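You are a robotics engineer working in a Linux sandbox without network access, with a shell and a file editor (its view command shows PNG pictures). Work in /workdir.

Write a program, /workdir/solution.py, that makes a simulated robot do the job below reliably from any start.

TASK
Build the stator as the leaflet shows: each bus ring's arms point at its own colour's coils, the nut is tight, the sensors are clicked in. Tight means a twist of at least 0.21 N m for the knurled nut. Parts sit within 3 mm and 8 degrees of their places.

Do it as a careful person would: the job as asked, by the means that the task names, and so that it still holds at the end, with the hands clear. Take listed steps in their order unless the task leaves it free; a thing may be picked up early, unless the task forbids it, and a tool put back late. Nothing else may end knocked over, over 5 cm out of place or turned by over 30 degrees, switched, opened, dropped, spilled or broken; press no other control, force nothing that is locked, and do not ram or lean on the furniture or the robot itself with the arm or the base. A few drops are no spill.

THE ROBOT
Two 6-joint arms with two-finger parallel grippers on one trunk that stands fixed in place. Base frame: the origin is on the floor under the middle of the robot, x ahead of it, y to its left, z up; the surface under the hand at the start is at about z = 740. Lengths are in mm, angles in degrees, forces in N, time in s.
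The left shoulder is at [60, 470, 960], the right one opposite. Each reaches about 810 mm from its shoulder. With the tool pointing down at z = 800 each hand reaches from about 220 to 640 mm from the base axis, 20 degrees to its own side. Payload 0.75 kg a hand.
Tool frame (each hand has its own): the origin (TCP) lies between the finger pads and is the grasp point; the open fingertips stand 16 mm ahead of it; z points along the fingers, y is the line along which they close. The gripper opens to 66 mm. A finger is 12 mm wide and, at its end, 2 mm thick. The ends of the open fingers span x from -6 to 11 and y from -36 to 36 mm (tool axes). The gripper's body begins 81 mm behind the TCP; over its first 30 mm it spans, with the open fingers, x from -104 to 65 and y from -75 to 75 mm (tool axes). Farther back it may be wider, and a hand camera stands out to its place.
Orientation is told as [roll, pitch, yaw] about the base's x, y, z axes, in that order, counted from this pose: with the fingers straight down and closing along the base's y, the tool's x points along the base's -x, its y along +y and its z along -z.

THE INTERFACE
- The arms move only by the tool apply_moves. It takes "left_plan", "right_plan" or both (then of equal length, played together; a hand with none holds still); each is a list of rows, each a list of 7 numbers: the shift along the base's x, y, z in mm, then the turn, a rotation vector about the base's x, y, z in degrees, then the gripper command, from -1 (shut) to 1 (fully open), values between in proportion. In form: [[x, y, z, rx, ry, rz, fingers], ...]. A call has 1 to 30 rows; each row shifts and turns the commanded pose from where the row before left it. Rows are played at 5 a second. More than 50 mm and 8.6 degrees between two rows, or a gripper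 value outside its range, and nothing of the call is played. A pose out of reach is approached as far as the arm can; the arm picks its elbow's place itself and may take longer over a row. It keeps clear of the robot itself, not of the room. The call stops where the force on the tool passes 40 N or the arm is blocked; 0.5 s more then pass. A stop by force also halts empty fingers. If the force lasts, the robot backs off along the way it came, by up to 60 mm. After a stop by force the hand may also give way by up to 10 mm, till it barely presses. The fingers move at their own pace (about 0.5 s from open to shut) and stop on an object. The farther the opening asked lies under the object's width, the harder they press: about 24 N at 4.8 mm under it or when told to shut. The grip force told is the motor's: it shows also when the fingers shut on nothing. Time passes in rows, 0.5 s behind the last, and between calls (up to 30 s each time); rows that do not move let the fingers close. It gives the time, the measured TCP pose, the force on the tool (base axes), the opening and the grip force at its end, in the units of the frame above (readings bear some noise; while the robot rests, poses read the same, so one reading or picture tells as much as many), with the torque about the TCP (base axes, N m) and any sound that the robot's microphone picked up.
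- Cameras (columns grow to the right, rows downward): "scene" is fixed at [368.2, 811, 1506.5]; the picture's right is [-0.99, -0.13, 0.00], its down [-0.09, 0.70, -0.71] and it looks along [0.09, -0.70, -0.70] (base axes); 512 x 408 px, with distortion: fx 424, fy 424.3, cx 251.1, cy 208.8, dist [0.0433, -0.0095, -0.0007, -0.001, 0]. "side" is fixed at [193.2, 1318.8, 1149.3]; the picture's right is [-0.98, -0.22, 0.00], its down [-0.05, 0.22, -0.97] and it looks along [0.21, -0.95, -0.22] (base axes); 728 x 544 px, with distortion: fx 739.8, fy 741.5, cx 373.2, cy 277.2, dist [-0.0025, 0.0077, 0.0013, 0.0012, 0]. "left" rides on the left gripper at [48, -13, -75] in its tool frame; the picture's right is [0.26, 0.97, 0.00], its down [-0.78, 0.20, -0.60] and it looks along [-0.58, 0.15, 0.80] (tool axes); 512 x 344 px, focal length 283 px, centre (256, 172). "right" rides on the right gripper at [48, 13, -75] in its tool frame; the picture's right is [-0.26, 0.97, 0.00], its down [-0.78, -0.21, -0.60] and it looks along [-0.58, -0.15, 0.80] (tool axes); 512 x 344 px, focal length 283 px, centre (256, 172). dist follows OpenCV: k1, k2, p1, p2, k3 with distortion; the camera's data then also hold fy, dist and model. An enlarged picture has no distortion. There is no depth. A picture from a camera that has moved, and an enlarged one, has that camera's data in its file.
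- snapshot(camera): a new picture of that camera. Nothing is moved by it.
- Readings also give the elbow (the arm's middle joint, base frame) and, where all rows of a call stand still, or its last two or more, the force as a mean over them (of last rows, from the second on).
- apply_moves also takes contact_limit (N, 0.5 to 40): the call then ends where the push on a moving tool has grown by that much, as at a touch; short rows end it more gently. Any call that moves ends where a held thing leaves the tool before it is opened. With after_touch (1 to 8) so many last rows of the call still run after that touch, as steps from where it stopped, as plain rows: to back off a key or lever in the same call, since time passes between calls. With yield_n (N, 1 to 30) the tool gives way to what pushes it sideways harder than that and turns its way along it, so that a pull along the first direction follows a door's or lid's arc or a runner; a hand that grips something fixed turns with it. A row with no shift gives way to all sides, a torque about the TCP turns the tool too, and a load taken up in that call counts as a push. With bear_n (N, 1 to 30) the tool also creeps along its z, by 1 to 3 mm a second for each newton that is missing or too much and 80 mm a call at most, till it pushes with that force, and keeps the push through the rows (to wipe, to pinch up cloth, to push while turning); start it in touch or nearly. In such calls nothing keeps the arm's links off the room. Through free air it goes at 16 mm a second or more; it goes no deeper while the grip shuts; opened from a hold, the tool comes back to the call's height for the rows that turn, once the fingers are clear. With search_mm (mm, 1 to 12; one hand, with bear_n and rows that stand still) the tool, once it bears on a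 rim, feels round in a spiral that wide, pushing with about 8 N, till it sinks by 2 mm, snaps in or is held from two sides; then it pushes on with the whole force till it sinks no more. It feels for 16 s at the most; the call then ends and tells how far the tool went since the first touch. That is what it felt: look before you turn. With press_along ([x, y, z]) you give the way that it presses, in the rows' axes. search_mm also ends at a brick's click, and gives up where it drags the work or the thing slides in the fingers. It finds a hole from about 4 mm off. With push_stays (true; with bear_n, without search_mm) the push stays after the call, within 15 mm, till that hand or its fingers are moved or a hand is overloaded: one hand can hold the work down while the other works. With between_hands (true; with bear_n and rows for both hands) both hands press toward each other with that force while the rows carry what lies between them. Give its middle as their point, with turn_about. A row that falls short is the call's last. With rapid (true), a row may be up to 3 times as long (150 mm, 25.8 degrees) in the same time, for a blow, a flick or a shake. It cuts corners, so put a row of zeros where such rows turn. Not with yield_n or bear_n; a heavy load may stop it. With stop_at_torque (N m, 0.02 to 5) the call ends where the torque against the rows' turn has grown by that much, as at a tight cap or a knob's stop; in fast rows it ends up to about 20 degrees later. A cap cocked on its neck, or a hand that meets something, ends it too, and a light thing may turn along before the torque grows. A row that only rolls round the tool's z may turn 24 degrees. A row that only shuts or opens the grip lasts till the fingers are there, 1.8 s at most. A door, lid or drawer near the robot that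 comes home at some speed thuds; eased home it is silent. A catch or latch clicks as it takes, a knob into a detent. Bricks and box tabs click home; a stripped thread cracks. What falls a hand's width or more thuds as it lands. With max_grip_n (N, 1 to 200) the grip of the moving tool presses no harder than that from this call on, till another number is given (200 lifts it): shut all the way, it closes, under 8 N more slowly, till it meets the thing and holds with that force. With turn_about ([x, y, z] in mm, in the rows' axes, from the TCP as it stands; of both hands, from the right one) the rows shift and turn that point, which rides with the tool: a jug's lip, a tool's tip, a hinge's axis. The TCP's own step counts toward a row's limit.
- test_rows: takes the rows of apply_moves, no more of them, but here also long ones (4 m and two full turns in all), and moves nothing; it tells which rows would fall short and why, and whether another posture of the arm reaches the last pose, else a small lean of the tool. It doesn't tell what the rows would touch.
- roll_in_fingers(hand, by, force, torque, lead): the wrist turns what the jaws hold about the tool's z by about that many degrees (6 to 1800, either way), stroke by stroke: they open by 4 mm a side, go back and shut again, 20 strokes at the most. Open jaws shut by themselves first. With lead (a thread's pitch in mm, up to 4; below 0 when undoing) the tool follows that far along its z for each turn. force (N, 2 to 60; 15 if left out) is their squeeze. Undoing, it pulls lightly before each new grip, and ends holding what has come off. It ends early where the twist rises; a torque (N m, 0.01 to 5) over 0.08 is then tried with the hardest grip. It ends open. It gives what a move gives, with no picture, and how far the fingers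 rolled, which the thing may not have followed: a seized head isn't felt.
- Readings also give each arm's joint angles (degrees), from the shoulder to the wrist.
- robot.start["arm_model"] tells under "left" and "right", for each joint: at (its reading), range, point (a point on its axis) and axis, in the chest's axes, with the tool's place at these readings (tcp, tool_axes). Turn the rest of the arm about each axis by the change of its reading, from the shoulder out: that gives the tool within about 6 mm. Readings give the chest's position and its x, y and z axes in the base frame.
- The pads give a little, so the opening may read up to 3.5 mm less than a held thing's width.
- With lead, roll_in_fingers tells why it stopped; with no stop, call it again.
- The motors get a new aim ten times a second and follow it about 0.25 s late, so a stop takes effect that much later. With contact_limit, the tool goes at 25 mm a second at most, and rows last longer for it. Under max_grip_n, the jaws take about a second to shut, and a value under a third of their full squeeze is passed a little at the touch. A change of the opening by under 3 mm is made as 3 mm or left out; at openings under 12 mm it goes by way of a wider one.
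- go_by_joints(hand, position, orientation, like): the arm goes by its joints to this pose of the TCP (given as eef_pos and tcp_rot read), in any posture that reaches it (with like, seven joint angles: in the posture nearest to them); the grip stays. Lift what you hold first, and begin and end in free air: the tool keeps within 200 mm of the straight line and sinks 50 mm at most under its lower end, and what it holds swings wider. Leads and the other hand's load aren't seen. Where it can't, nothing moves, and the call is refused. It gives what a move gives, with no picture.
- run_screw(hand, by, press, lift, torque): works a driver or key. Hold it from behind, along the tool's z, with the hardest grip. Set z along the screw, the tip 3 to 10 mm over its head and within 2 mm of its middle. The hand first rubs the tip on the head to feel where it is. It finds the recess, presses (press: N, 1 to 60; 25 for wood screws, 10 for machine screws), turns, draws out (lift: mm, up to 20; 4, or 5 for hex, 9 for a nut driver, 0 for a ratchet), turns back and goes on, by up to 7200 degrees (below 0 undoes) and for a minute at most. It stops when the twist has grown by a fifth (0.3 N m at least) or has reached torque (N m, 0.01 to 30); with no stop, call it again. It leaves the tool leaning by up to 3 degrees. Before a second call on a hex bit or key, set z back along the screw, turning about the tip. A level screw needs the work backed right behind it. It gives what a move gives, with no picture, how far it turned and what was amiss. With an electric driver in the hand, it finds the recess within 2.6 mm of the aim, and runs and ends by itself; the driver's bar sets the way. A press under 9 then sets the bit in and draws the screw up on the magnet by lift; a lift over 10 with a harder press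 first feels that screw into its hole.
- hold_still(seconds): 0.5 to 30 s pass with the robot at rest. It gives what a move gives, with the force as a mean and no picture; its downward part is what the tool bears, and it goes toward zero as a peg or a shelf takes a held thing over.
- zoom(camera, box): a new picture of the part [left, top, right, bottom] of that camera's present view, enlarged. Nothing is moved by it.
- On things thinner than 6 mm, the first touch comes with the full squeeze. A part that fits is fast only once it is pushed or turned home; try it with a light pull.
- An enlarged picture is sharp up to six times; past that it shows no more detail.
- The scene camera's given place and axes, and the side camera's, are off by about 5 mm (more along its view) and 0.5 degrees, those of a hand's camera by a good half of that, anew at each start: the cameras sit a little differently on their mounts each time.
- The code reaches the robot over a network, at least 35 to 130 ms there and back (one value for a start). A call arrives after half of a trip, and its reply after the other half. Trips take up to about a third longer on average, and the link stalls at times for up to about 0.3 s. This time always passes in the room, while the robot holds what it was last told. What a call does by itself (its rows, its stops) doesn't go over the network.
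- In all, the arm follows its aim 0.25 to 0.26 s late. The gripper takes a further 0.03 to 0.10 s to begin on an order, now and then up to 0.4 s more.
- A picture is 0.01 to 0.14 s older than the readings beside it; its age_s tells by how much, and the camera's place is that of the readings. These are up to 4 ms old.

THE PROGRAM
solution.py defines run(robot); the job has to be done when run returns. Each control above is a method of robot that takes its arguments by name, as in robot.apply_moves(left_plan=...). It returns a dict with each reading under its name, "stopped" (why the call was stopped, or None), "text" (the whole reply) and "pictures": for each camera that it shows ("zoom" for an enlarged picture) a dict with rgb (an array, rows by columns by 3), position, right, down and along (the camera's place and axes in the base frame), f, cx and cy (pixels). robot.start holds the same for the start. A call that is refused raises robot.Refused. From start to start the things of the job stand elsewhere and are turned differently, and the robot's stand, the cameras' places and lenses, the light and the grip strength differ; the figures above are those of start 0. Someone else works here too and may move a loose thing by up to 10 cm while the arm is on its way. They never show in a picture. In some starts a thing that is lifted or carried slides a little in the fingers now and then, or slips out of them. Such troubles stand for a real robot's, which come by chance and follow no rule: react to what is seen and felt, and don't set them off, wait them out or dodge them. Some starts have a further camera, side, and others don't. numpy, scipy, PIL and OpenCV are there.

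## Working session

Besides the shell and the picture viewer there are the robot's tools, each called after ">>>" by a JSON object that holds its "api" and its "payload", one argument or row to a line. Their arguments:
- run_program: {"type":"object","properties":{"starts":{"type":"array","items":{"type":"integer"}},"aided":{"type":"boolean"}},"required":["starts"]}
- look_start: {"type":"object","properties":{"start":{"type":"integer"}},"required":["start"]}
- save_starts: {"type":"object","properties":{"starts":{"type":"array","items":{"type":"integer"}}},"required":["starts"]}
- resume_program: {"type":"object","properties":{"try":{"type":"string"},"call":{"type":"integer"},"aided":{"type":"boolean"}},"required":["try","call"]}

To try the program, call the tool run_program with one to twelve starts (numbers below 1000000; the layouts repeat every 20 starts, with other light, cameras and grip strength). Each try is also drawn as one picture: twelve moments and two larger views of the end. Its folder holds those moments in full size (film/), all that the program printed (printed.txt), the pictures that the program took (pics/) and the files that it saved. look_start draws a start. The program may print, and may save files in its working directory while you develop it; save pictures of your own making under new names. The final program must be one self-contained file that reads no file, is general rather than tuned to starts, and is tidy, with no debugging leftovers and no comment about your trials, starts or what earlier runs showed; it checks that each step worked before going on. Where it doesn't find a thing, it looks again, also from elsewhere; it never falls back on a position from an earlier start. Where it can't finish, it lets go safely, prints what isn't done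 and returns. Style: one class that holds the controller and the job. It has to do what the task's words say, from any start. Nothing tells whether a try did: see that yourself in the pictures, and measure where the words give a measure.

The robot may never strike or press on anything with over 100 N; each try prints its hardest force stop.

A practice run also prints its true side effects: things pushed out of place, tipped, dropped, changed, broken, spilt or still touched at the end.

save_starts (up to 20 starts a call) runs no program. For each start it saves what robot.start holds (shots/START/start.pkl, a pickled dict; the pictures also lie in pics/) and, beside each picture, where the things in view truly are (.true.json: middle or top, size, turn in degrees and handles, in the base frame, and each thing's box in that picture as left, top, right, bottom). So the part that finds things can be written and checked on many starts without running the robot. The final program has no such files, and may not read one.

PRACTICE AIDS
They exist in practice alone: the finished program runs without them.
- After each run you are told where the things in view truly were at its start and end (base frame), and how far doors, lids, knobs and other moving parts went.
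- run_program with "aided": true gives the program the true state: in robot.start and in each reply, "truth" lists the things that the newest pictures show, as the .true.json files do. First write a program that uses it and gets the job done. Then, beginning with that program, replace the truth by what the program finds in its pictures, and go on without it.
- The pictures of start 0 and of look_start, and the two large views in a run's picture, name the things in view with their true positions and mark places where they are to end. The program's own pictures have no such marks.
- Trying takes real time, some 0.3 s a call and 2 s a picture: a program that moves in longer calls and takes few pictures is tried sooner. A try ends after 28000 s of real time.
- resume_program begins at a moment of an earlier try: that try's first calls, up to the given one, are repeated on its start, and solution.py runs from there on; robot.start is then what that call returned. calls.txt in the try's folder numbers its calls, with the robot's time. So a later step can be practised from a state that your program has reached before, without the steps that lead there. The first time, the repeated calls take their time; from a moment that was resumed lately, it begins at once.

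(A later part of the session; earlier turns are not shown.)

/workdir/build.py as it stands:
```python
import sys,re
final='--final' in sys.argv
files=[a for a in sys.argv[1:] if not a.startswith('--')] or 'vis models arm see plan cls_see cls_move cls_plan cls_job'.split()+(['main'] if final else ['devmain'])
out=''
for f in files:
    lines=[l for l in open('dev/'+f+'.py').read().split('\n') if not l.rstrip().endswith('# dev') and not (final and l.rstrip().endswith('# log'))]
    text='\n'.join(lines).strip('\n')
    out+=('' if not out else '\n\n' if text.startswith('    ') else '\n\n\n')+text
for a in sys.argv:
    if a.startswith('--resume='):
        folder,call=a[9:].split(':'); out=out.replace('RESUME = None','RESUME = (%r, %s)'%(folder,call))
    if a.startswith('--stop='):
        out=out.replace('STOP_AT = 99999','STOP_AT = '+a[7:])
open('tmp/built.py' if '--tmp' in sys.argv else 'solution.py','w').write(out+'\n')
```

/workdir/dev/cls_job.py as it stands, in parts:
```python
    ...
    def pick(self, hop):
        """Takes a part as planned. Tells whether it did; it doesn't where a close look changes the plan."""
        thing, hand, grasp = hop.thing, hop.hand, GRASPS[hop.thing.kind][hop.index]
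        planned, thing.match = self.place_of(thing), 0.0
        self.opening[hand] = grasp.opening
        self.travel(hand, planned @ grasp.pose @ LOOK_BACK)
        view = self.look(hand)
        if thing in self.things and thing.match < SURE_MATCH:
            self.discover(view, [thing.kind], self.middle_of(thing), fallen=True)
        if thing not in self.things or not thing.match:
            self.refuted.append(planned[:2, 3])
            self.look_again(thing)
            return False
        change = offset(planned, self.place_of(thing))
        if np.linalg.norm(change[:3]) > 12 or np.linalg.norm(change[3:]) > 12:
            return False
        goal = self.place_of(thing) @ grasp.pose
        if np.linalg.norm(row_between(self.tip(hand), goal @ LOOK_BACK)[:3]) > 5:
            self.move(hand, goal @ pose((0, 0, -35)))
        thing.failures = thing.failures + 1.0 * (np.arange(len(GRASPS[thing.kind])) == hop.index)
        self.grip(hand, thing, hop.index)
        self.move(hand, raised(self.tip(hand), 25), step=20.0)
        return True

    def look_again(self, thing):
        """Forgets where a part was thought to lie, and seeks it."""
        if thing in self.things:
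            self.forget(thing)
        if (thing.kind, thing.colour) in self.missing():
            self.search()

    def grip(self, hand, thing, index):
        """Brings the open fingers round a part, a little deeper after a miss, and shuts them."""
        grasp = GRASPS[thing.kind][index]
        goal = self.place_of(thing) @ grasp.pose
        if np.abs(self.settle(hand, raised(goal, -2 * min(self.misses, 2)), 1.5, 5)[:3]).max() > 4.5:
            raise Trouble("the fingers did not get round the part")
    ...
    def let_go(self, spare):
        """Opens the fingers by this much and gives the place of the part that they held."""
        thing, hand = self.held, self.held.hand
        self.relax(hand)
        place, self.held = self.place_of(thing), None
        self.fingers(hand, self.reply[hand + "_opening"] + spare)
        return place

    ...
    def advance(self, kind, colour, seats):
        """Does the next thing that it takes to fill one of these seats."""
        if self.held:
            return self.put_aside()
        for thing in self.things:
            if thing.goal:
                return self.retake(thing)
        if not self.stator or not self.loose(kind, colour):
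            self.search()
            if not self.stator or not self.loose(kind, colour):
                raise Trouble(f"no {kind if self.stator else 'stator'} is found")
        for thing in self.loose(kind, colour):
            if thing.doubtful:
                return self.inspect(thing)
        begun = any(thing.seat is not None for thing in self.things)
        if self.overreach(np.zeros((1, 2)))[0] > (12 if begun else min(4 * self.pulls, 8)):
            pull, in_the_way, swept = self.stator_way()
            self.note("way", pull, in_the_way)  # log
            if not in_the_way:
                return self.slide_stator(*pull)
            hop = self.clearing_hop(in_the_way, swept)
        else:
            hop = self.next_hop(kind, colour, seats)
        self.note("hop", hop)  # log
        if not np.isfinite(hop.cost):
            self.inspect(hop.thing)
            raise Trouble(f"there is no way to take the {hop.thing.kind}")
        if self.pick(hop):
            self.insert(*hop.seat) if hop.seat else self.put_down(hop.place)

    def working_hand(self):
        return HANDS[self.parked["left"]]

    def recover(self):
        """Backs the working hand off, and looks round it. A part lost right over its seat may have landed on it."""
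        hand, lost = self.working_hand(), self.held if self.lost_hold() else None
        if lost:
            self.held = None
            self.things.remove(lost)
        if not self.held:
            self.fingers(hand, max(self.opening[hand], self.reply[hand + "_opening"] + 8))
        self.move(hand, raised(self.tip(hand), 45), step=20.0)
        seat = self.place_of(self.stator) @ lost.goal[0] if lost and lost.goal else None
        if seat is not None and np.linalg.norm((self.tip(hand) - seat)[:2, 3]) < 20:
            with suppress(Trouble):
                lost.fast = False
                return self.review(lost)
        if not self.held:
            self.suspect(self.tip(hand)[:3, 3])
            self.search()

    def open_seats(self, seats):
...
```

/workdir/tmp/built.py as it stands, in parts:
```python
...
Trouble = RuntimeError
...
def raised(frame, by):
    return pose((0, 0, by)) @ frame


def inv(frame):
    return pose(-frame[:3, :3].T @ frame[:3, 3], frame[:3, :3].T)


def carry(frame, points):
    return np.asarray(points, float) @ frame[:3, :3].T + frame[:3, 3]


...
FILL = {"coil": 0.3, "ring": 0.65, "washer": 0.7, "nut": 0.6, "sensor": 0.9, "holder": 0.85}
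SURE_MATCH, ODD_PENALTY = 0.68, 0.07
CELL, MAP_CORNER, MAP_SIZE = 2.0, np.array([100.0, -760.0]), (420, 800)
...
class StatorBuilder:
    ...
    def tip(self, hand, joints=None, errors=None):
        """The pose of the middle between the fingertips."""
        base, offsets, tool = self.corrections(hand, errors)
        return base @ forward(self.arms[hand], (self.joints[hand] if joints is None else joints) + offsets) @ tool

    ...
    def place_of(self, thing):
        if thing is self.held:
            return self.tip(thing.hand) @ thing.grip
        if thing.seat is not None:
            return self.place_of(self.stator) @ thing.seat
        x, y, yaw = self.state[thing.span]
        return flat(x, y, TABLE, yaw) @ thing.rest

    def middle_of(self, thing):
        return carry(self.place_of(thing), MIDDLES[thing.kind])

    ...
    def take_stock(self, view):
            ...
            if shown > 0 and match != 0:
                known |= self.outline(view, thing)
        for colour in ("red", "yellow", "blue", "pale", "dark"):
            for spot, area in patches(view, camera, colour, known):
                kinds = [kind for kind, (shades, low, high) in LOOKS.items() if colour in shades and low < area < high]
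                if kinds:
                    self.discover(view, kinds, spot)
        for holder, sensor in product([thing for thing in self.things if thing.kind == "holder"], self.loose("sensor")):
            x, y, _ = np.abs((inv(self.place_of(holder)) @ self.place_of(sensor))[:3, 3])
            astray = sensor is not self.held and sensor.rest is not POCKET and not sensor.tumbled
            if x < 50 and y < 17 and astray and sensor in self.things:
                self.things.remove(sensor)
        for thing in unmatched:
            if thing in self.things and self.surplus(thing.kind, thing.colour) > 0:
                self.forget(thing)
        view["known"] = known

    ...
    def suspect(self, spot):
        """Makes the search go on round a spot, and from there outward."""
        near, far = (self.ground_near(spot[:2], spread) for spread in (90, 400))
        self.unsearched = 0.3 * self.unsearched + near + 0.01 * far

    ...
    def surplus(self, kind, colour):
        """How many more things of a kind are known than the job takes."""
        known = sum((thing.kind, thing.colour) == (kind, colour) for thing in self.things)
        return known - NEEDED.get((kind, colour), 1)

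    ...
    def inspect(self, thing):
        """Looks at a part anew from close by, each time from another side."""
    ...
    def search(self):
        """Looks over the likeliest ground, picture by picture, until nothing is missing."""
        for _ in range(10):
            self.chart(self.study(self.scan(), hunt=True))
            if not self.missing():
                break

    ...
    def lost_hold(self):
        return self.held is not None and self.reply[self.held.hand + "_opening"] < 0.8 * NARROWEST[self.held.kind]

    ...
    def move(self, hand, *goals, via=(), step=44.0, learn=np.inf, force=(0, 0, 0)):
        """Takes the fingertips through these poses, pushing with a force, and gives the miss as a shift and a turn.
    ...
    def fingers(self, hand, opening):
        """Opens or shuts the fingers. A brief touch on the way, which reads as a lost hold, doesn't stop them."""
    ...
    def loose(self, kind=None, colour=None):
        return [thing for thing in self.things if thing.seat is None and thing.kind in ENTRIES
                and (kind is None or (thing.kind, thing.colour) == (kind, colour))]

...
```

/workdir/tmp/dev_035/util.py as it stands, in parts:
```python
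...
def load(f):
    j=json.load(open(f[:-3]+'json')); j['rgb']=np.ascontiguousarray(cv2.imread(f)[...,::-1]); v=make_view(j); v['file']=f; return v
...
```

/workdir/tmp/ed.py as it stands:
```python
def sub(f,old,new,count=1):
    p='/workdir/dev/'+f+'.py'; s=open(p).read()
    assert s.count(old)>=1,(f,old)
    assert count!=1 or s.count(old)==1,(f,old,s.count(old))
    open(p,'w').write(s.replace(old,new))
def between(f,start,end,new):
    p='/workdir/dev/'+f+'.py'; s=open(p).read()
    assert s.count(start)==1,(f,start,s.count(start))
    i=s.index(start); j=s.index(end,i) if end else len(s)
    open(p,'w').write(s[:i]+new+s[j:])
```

View /workdir/tmp/v.png

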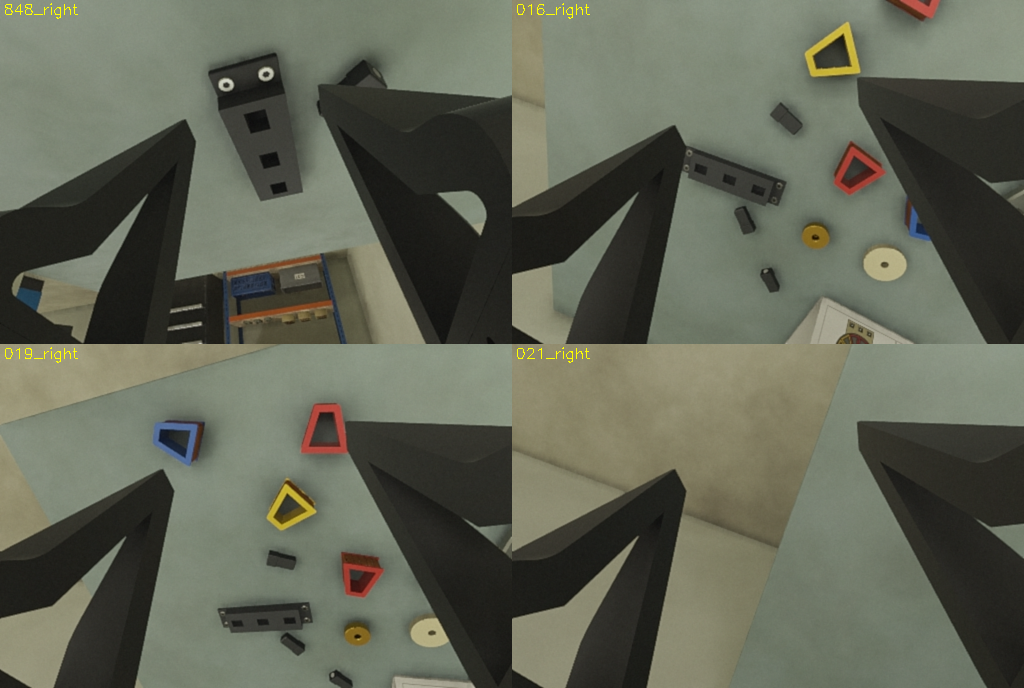

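```bash
cd /workdir && python3 - <<'E'
import pickle,glob,numpy as np,re
M=[];S=[]
for r in sorted(glob.glob('runs/03[125]_*')):
    D=pickle.load(open(r+'/log.pkl','rb')); mv=[e for e in D['log'] if e['what']=='move']
    L=open(r+'/out.txt').read().split('\n'); hop=False; last=None
    for l in L:
        if ' HOP ' in l: hop=l.split()[2:4]; last=None
        m=re.search(r'sight \d+ (.*?#\d+) ([\d.]+)',l)
        if m and hop and m.group(1).split()[-1] in hop: last=float(m.group(2))
        if ' shut ' in l and hop:
            t=float(l.split()[0]); e=next((e for e in mv if e['t']>t+0.05),None)
            if e is not None and e['t']<t+1.5: M.append((e['miss'][2],r[5:],t))
            if last: S.append((last,r[5:],t,l.split()[3:5]))
            hop=False
M.sort(); print(len(M),[(round(a,1),b,c) for a,b,c in M[:8]],np.percentile([m[0] for m in M],[1,50,99]))
S.sort(); print([s for s in S[:14]])
E
```

```text
1211 [(np.float64(-23.6), '035_start108', 1193.8), (np.float64(-6.7), '031_start83', 680.6), (np.float64(-6.6), '035_start109', 764.0), (np.float64(-6.1), '031_start78', 1083.5), (np.float64(-5.7), '031_start78', 621.2), (np.float64(-4.7), '035_start114', 101.8), (np.float64(-4.2), '032_start100', 1075.5), (np.float64(-4.1), '031_start78', 122.3)] [-3.66931898 -0.1412371   4.86833291]
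[(0.41, '035_start108', 1193.8, ['sensor#18', '33.9']), (0.49, '032_start94', 1182.7, ['sensor#22', '15.8']), (0.52, '031_start82', 1019.3, ['sensor#15', '15.8']), (0.53, '032_start93', 1046.4, ['sensor#28', '33.9']), (0.56, '035_start106', 1039.7, ['sensor#13', '15.8']), (0.57, '032_start95', 953.8, ['sensor#6', '15.8']), (0.58, '031_start78', 900.7, ['sensor#12', '15.8']), (0.58, '035_start106', 1153.4, ['sensor#30', '15.8']), (0.59, '032_start83', 934.0, ['sensor#15', '15.8']), (0.6, '031_start80', 1097.9, ['sensor#22', '15.8']), (0.6, '031_start83', 929.6, ['sensor#19', '15.8']), (0.6, '031_start86', 1185.5, ['sensor#22', '15.8']), (0.6, '032_start92', 847.2, ['nut#5', '32']), (0.6, '035_start101', 1119.6, ['sensor#24', '15.8'])]
```

```bash
cd /workdir && grep -n -B4 -A12 "STOP" runs/035_start114/out.txt | cut -c1-230; grep -h " drag " runs/03[25]*/out.txt | cut -c1-150
```

```text
84- 136.1     way [315 170] []
85- 140.9     sight 17 stator#0 0.76 935 [-0.4 -0.4  0.4 -0.1  0.1 -0. ] 1
86- 140.9   view 17 left tip [519.  108.4 807.2] seen 1 missing []
87- 145.3     tooth 29.8 0 [ 0.5 -0.4 -0.1  0.  -0.1 -0.1] [ -37.2   55.3   71.2  -10.9   23.8 -150.7]
88: 152.2   STOP left tip [464.1 165.3 769.6] F [-1.1, 0.2, 2.0] T [0.19, 0.13, 0.02] q [ -38.3   54.3   66.7    4.6   60.5 -164.1] open 25.0 in stator [ 122.3 -111.1   29.6]
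89- 156.7   TROUBLE stopped in row 27 (left hand): the force on the tool passed its limit at 40 N (the readings are from after the stop); the commanded pose is now the measured one
90- 164.5   view 18 left tip [300.3 230.6 940.7] seen 6 missing []
91- 164.5 call 100
92- 164.5     way [315  70] []
93- 167.0     sight 19 stator#0 0.73 1032 [-0.9  0.   0.4 -0.2 -0.   0.1] 3
94- 167.0   view 19 left tip [453.3 176.5 809.5] seen 2 missing []
95- 171.3     tooth 21.2 1 [-0.3 -0.9  0.4 -0.  -0.4  0.5] [-37.1  43.5  91.1  -2.1  22.4  16.8]
96- 176.9     drag 5 [-7.7 -1.   0.2  0.7  1.7  0.4] [10.6, -11.7, -2.4] 25.2 [-37.6  43.9  87.    4.2  52.3  11.1]
97- 179.8     sight 20 stator#0 0.77 1130 [-4.1 -4.7  0.4 -0.1  0.   4.6] 3
98- 179.8   view 20 left tip [406.5 214.4 814.3] seen 1 missing []
99- 179.8 call 112
100- 179.8 HOP red coil#1 [299. 281. 740.] left cost 0.00 grasp 5 42 56 tilt 0 -> ('seat', array([ 61., -16.,  14.]))
 108.8     drag 9 [ 2.7  7.1 -2.5  0.9  0.9  0.8] [15.0, -5.3, -0.9] 25.5 [-48.6  49.5  76.4  -1.5  58.3 153.4]
  79.1     drag 2 [-5.3 -0.7  0.8  0.5  1.4  0.4] [15.4, -14.8, -15.3] 26.0 [-38.5  39.5  95.7   0.8  36.    4.2]
  71.9     drag 6 [ 0.5  9.  -0.3  1.2  1.2  1.2] [18.4, -4.1, -14.0] 26.6 [-44.   39.7  95.    4.9  40.  140.5]
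 141.4     drag 6 [-3.2  0.1 -0.3  0.5  0.7  0.3] [13.3, -13.6, 0.0] 26.0 [-41.4  50.9  73.1  -0.8  58.4   0.3]
 155.6     drag 4 [-3.1  1.7  1.7  0.8  0.9  0.6] [10.7, -10.2, -0.9] 25.4 [-41.7  40.5  92.5  -0.7  47.5  -3.9]
 139.1     drag 6 [-5.3  2.4  0.3  0.9  1.   0.7] [22.7, -22.4, -10.9] 24.5 [-44.   48.1  78.2  -2.2  57.6   0.4]
 209.5     drag 5 [-7.3 -1.3  0.8  0.8  1.5  0.2] [9.0, -10.5, 0.5] 24.8 [-37.3  43.2  88.3   4.9  52.4  12.4]
  80.4     drag 3 [-5.2 -5.8 -1.3 -0.5  1.3  0. ] [19.6, -16.1, -9.9] 24.8 [-17.5  36.2 104.7 -23.9  26.5  52.3]
 103.9     drag 6 [-7.1  0.5  1.1  0.8  1.1  0.6] [18.2, -19.4, -8.0] 25.3 [-41.7  44.9  85.1   5.3  56.7   1.7]
  77.1     drag 4 [ 0.2 -0.7  2.8  0.4  0.4 -0.2] [13.9, -11.9, -4.1] 25.9 [-38.1  37.3  98.7   2.5  47.    4.9]
  85.0     drag 2 [-4.2 -2.2  3.2  0.4  0.9  0.3] [15.8, -16.5, -4.9] 25.0 [-38.5  39.2  95.4   0.9  36.2   4.2]
 135.8     drag 4 [ 8.6  5.6  0.4  0.4 -0.4  0.9] [23.5, -9.9, -16.4] 26.3 [-54.6  32.4 110.2  22.1  28.1 -56.2]
  74.1     drag 5 [-4.8  2.4  1.   1.2  1.4  0.5] [9.5, -9.6, 0.4] 25.2 [-47.6  47.6  79.4  -0.7  52.9  -4.1]
  97.3     drag 6 [ 3.8  7.  -1.   0.9  0.8  0.7] [19.6, -6.5, -16.6] 26.0 [-54.8  41.8  91.4   9.1  42.1 134. ]
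 155.8     drag 6 [-5.2 -0.5 -0.2  1.   1.2  0.5] [9.2, -9.5, -1.1] 26.9 [-45.2  50.1  75.1   3.9  59.7  -1.1]
 168.0     drag 2 [-4.9  2.   1.5  0.7  1.2  0.5] [16.9, -15.0, -4.7] 25.6 [-46.   38.9  96.3   4.9  37.3  -7.5]
  88.8     drag 6 [ 0.8 10.9 -4.1  1.2  1.3  1.4] [10.1, 11.5, -1.9] 25.2 [-47.2  47.7  80.5   3.7  53.7 114.5]
  94.3     drag 6 [-6.6  3.6 -0.9  1.3  1.6  0.4] [9.1, -9.7, -1.3] 25.5 [-41.6  51.1  72.8  -0.6  60.2   0. ]
 108.4     drag 3 [-4.6  3.2 -0.9  0.9  1.4  0.9] [10.8, -9.8, -0.7] 25.2 [-42.   39.8  94.6  -0.4  42.1  -4.8]
 176.9     drag 5 [-7.7 -1.   0.2  0.7  1.7  0.4] [10.6, -11.7, -2.4] 25.2 [-37.6  43.9  87.    4.2  52.3  11.1]
 105.8     drag 9 [-2.7  7.9 -3.6  1.   1.7  1. ] [10.0, -0.5, -4.3] 25.1 [-48.8  49.2  77.3  -2.2  58.1 153.5]
```

```bash
cd /workdir/tmp && cat > e50.py <<'E'
from ed import *
sub('cls_job','''        self.grip(hand, thing, hop.index)
        self.move(hand, raised(self.tip(hand), 25), step=20.0)
        return True
''','''        self.grip(hand, thing, hop.index)
        self.lift(24)
        return True

    def lift(self, height):
        """Raises the held thing. One that doesn't come along is let go of, and no longer taken for a loose part."""
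        thing, start = self.held, self.tip(self.held.hand)
        with suppress(Trouble):
            self.move(thing.hand, raised(start, height), step=20.0)
        if self.lost_hold():
            raise Trouble("the part has left the fingers")
        if self.tip(thing.hand)[2, 3] < start[2, 3] + 8:
            self.things.remove(thing)
            self.refuted.append(self.let_go(14)[:2, 3])
            raise Trouble(f"what seemed a {thing.kind} does not come up")
''')
between('cls_job','''        hand, lost = self.working_hand(), self.held if self.lost_hold() else None''','''        seat = self.place_of(self.stator) @ lost.goal[0]''','''        if self.held and not self.lost_hold():
            with suppress(Trouble):
                return self.lift(45)
        hand, lost, self.held = self.working_hand(), self.held, None
        self.things = [thing for thing in self.things if thing is not lost]
        self.fingers(hand, max(self.opening[hand], self.reply[hand + "_opening"] + 8))
        self.move(hand, raised(self.tip(hand), 45), step=20.0)
''')
sub('cls_job','''        if not self.held:
            self.suspect(self.tip(hand)[:3, 3])
            self.search()
''','''        self.suspect(self.tip(hand)[:3, 3])
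        self.search()
''')
sub('cls_job','''        for thing in self.loose(kind, colour):
            if thing.doubtful:
                return self.inspect(thing)
''','''        for thing in sorted(self.loose(kind, colour), key=lambda part: part.match):
            if thing.match < WEAK_MATCH and self.surplus(kind, colour) > 0:
                self.things.remove(thing)
            elif thing.doubtful:
                return self.inspect(thing)
''')
sub('see','SURE_MATCH, ODD_PENALTY = 0.68, 0.07','WEAK_MATCH, SURE_MATCH, ODD_PENALTY = 0.55, 0.68, 0.07')
sub('cls_see','''            x, y, _ = np.abs((inv(self.place_of(holder)) @ self.place_of(sensor))[:3, 3])
''','''            x, y, _ = np.abs(carry(inv(self.place_of(holder)), self.middle_of(sensor)))
''')
sub('cls_see','if x < 50 and y < 17 and astray','if x < 65 and y < 17 and astray')
E
python3 e50.py && cd .. && grep -n "def recover" -A24 dev/cls_job.py; grep -n "things.remove\|in self.things" dev/*.py | grep -v devmain | wc -l
```

```text
364:    def recover(self):
365-        """Backs the working hand off, and looks round it. A part lost right over its seat may have landed on it."""
366-        if self.held and not self.lost_hold():
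367-            with suppress(Trouble):
368-                return self.lift(45)
369-        hand, lost, self.held = self.working_hand(), self.held, None
370-        self.things = [thing for thing in self.things if thing is not lost]
371-        self.fingers(hand, max(self.opening[hand], self.reply[hand + "_opening"] + 8))
372-        self.move(hand, raised(self.tip(hand), 45), step=20.0)
373-        seat = self.place_of(self.stator) @ lost.goal[0] if lost and lost.goal else None
374-        if seat is not None and np.linalg.norm((self.tip(hand) - seat)[:2, 3]) < 20:
375-            with suppress(Trouble):
376-                lost.fast = False
377-                return self.review(lost)
378-        self.suspect(self.tip(hand)[:3, 3])
379-        self.search()
380-
381-    def open_seats(self, seats):
382-        return [seat for seat in seats if not any(thing.seat is seat for thing in self.things)]
383-
384-    def fill_one(self, kind, colour, seats):
385-        """Works until one of these seats is filled, getting over the troubles on the way."""
386-        troubles = []
387-        for _ in range(30):
388-            try:
27
```

```bash
cd /workdir && python3 build.py --final --tmp && awk 'length>120 {print FNR": "$0}' tmp/built.py; python3 tmp/lint.py; python3 build.py --resume=035_start108:803
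```

```text
unused top ['run']
unused methods ['__init__']
attrs never read set()
unused local chart {'votes'}
no docstring ['__init__', 'place_of', 'add_thing', 'check_stator']
```

>>> {"api": "resume_program", "payload": {
  "try": "035_start108",
  "call": 803
}}

```text
start 108: the program ran to its end; ended at 1299 s after 63 calls; force stops 4, the hardest at 53 N; side effects: none; picture: runs/036_start108/film.png
truly, at the start (base frame, mm): stator back iron middle [491.0, 46.0, 789.0], turned -89.0 degrees; red coil middle [461.0, 202.0, 752.0], turned -112.0 degrees; red coil middle [497.0, -184.0, 752.0], turned 72.0 degrees; yellow coil middle [334.0, 115.0, 752.0], turned 138.0 degrees; yellow coil middle [400.0, -248.0, 752.0], turned 36.0 degrees; blue coil middle [455.0, 406.0, 752.0], turned 65.0 degrees; blue coil middle [306.0, -344.0, 752.0], turned -30.0 degrees; red coil middle [381.0, 246.0, 752.0], turned 151.0 degrees; red coil middle [327.0, -199.0, 752.0], turned -101.0 degrees; yellow coil middle [431.0, 323.0, 752.0], turned 111.0 degrees; yellow coil middle [302.0, 17.0, 752.0], turned -126.0 degrees; blue coil middle [349.0, 460.0, 752.0], turned -86.0 degrees; blue coil middle [519.0, -97.0, 752.0], turned 97.0 degrees; red bus ring middle [610.0, 322.0, 744.0], turned -72.0 degrees; yellow bus ring middle [600.0, 493.0, 744.0], turned 140.0 degrees; blue bus ring middle [595.0, 196.0, 744.0], turned -79.0 degrees
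truly, at the end (base frame, mm): stator back iron middle [403.0, 133.0, 789.0], turned -82.0 degrees; red coil middle [483.0, 128.0, 766.0], turned -96.0 degrees; red coil middle [362.0, 110.0, 766.0], turned 113.0 degrees; yellow coil middle [458.0, 186.0, 766.0], turned -36.0 degrees; yellow coil middle [383.0, 85.0, 766.0], turned 143.0 degrees; blue coil middle [471.0, 98.0, 766.0], turned -126.0 degrees; blue coil middle [369.0, 173.0, 766.0], turned 53.0 degrees; red coil middle [357.0, 143.0, 766.0], turned 84.0 degrees; red coil middle [478.0, 161.0, 766.0], turned -67.0 degrees; yellow coil middle [413.0, 73.0, 766.0], turned 173.0 degrees; yellow coil middle [428.0, 198.0, 766.0], turned -6.0 degrees; blue coil middle [445.0, 77.0, 766.0], turned -156.0 degrees; blue coil middle [395.0, 193.0, 766.0], turned 23.0 degrees; red bus ring middle [420.0, 135.0, 787.0], turned 96.0 degrees; yellow bus ring middle [420.0, 135.0, 796.0], turned -25.0 degrees; blue bus ring middle [420.0, 135.0, 805.0], turned -145.0 degrees
1202.8   TROUBLE stopped in row 3 (right hand): the force on the tool passed its limit at 40 N (the readings a
The stator is built.
END seated 20 pics 121 cpu 28
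```

```bash
cd /workdir && python3 build.py && cp -r dev tmp/dev_037
```

```text
(no output)
```

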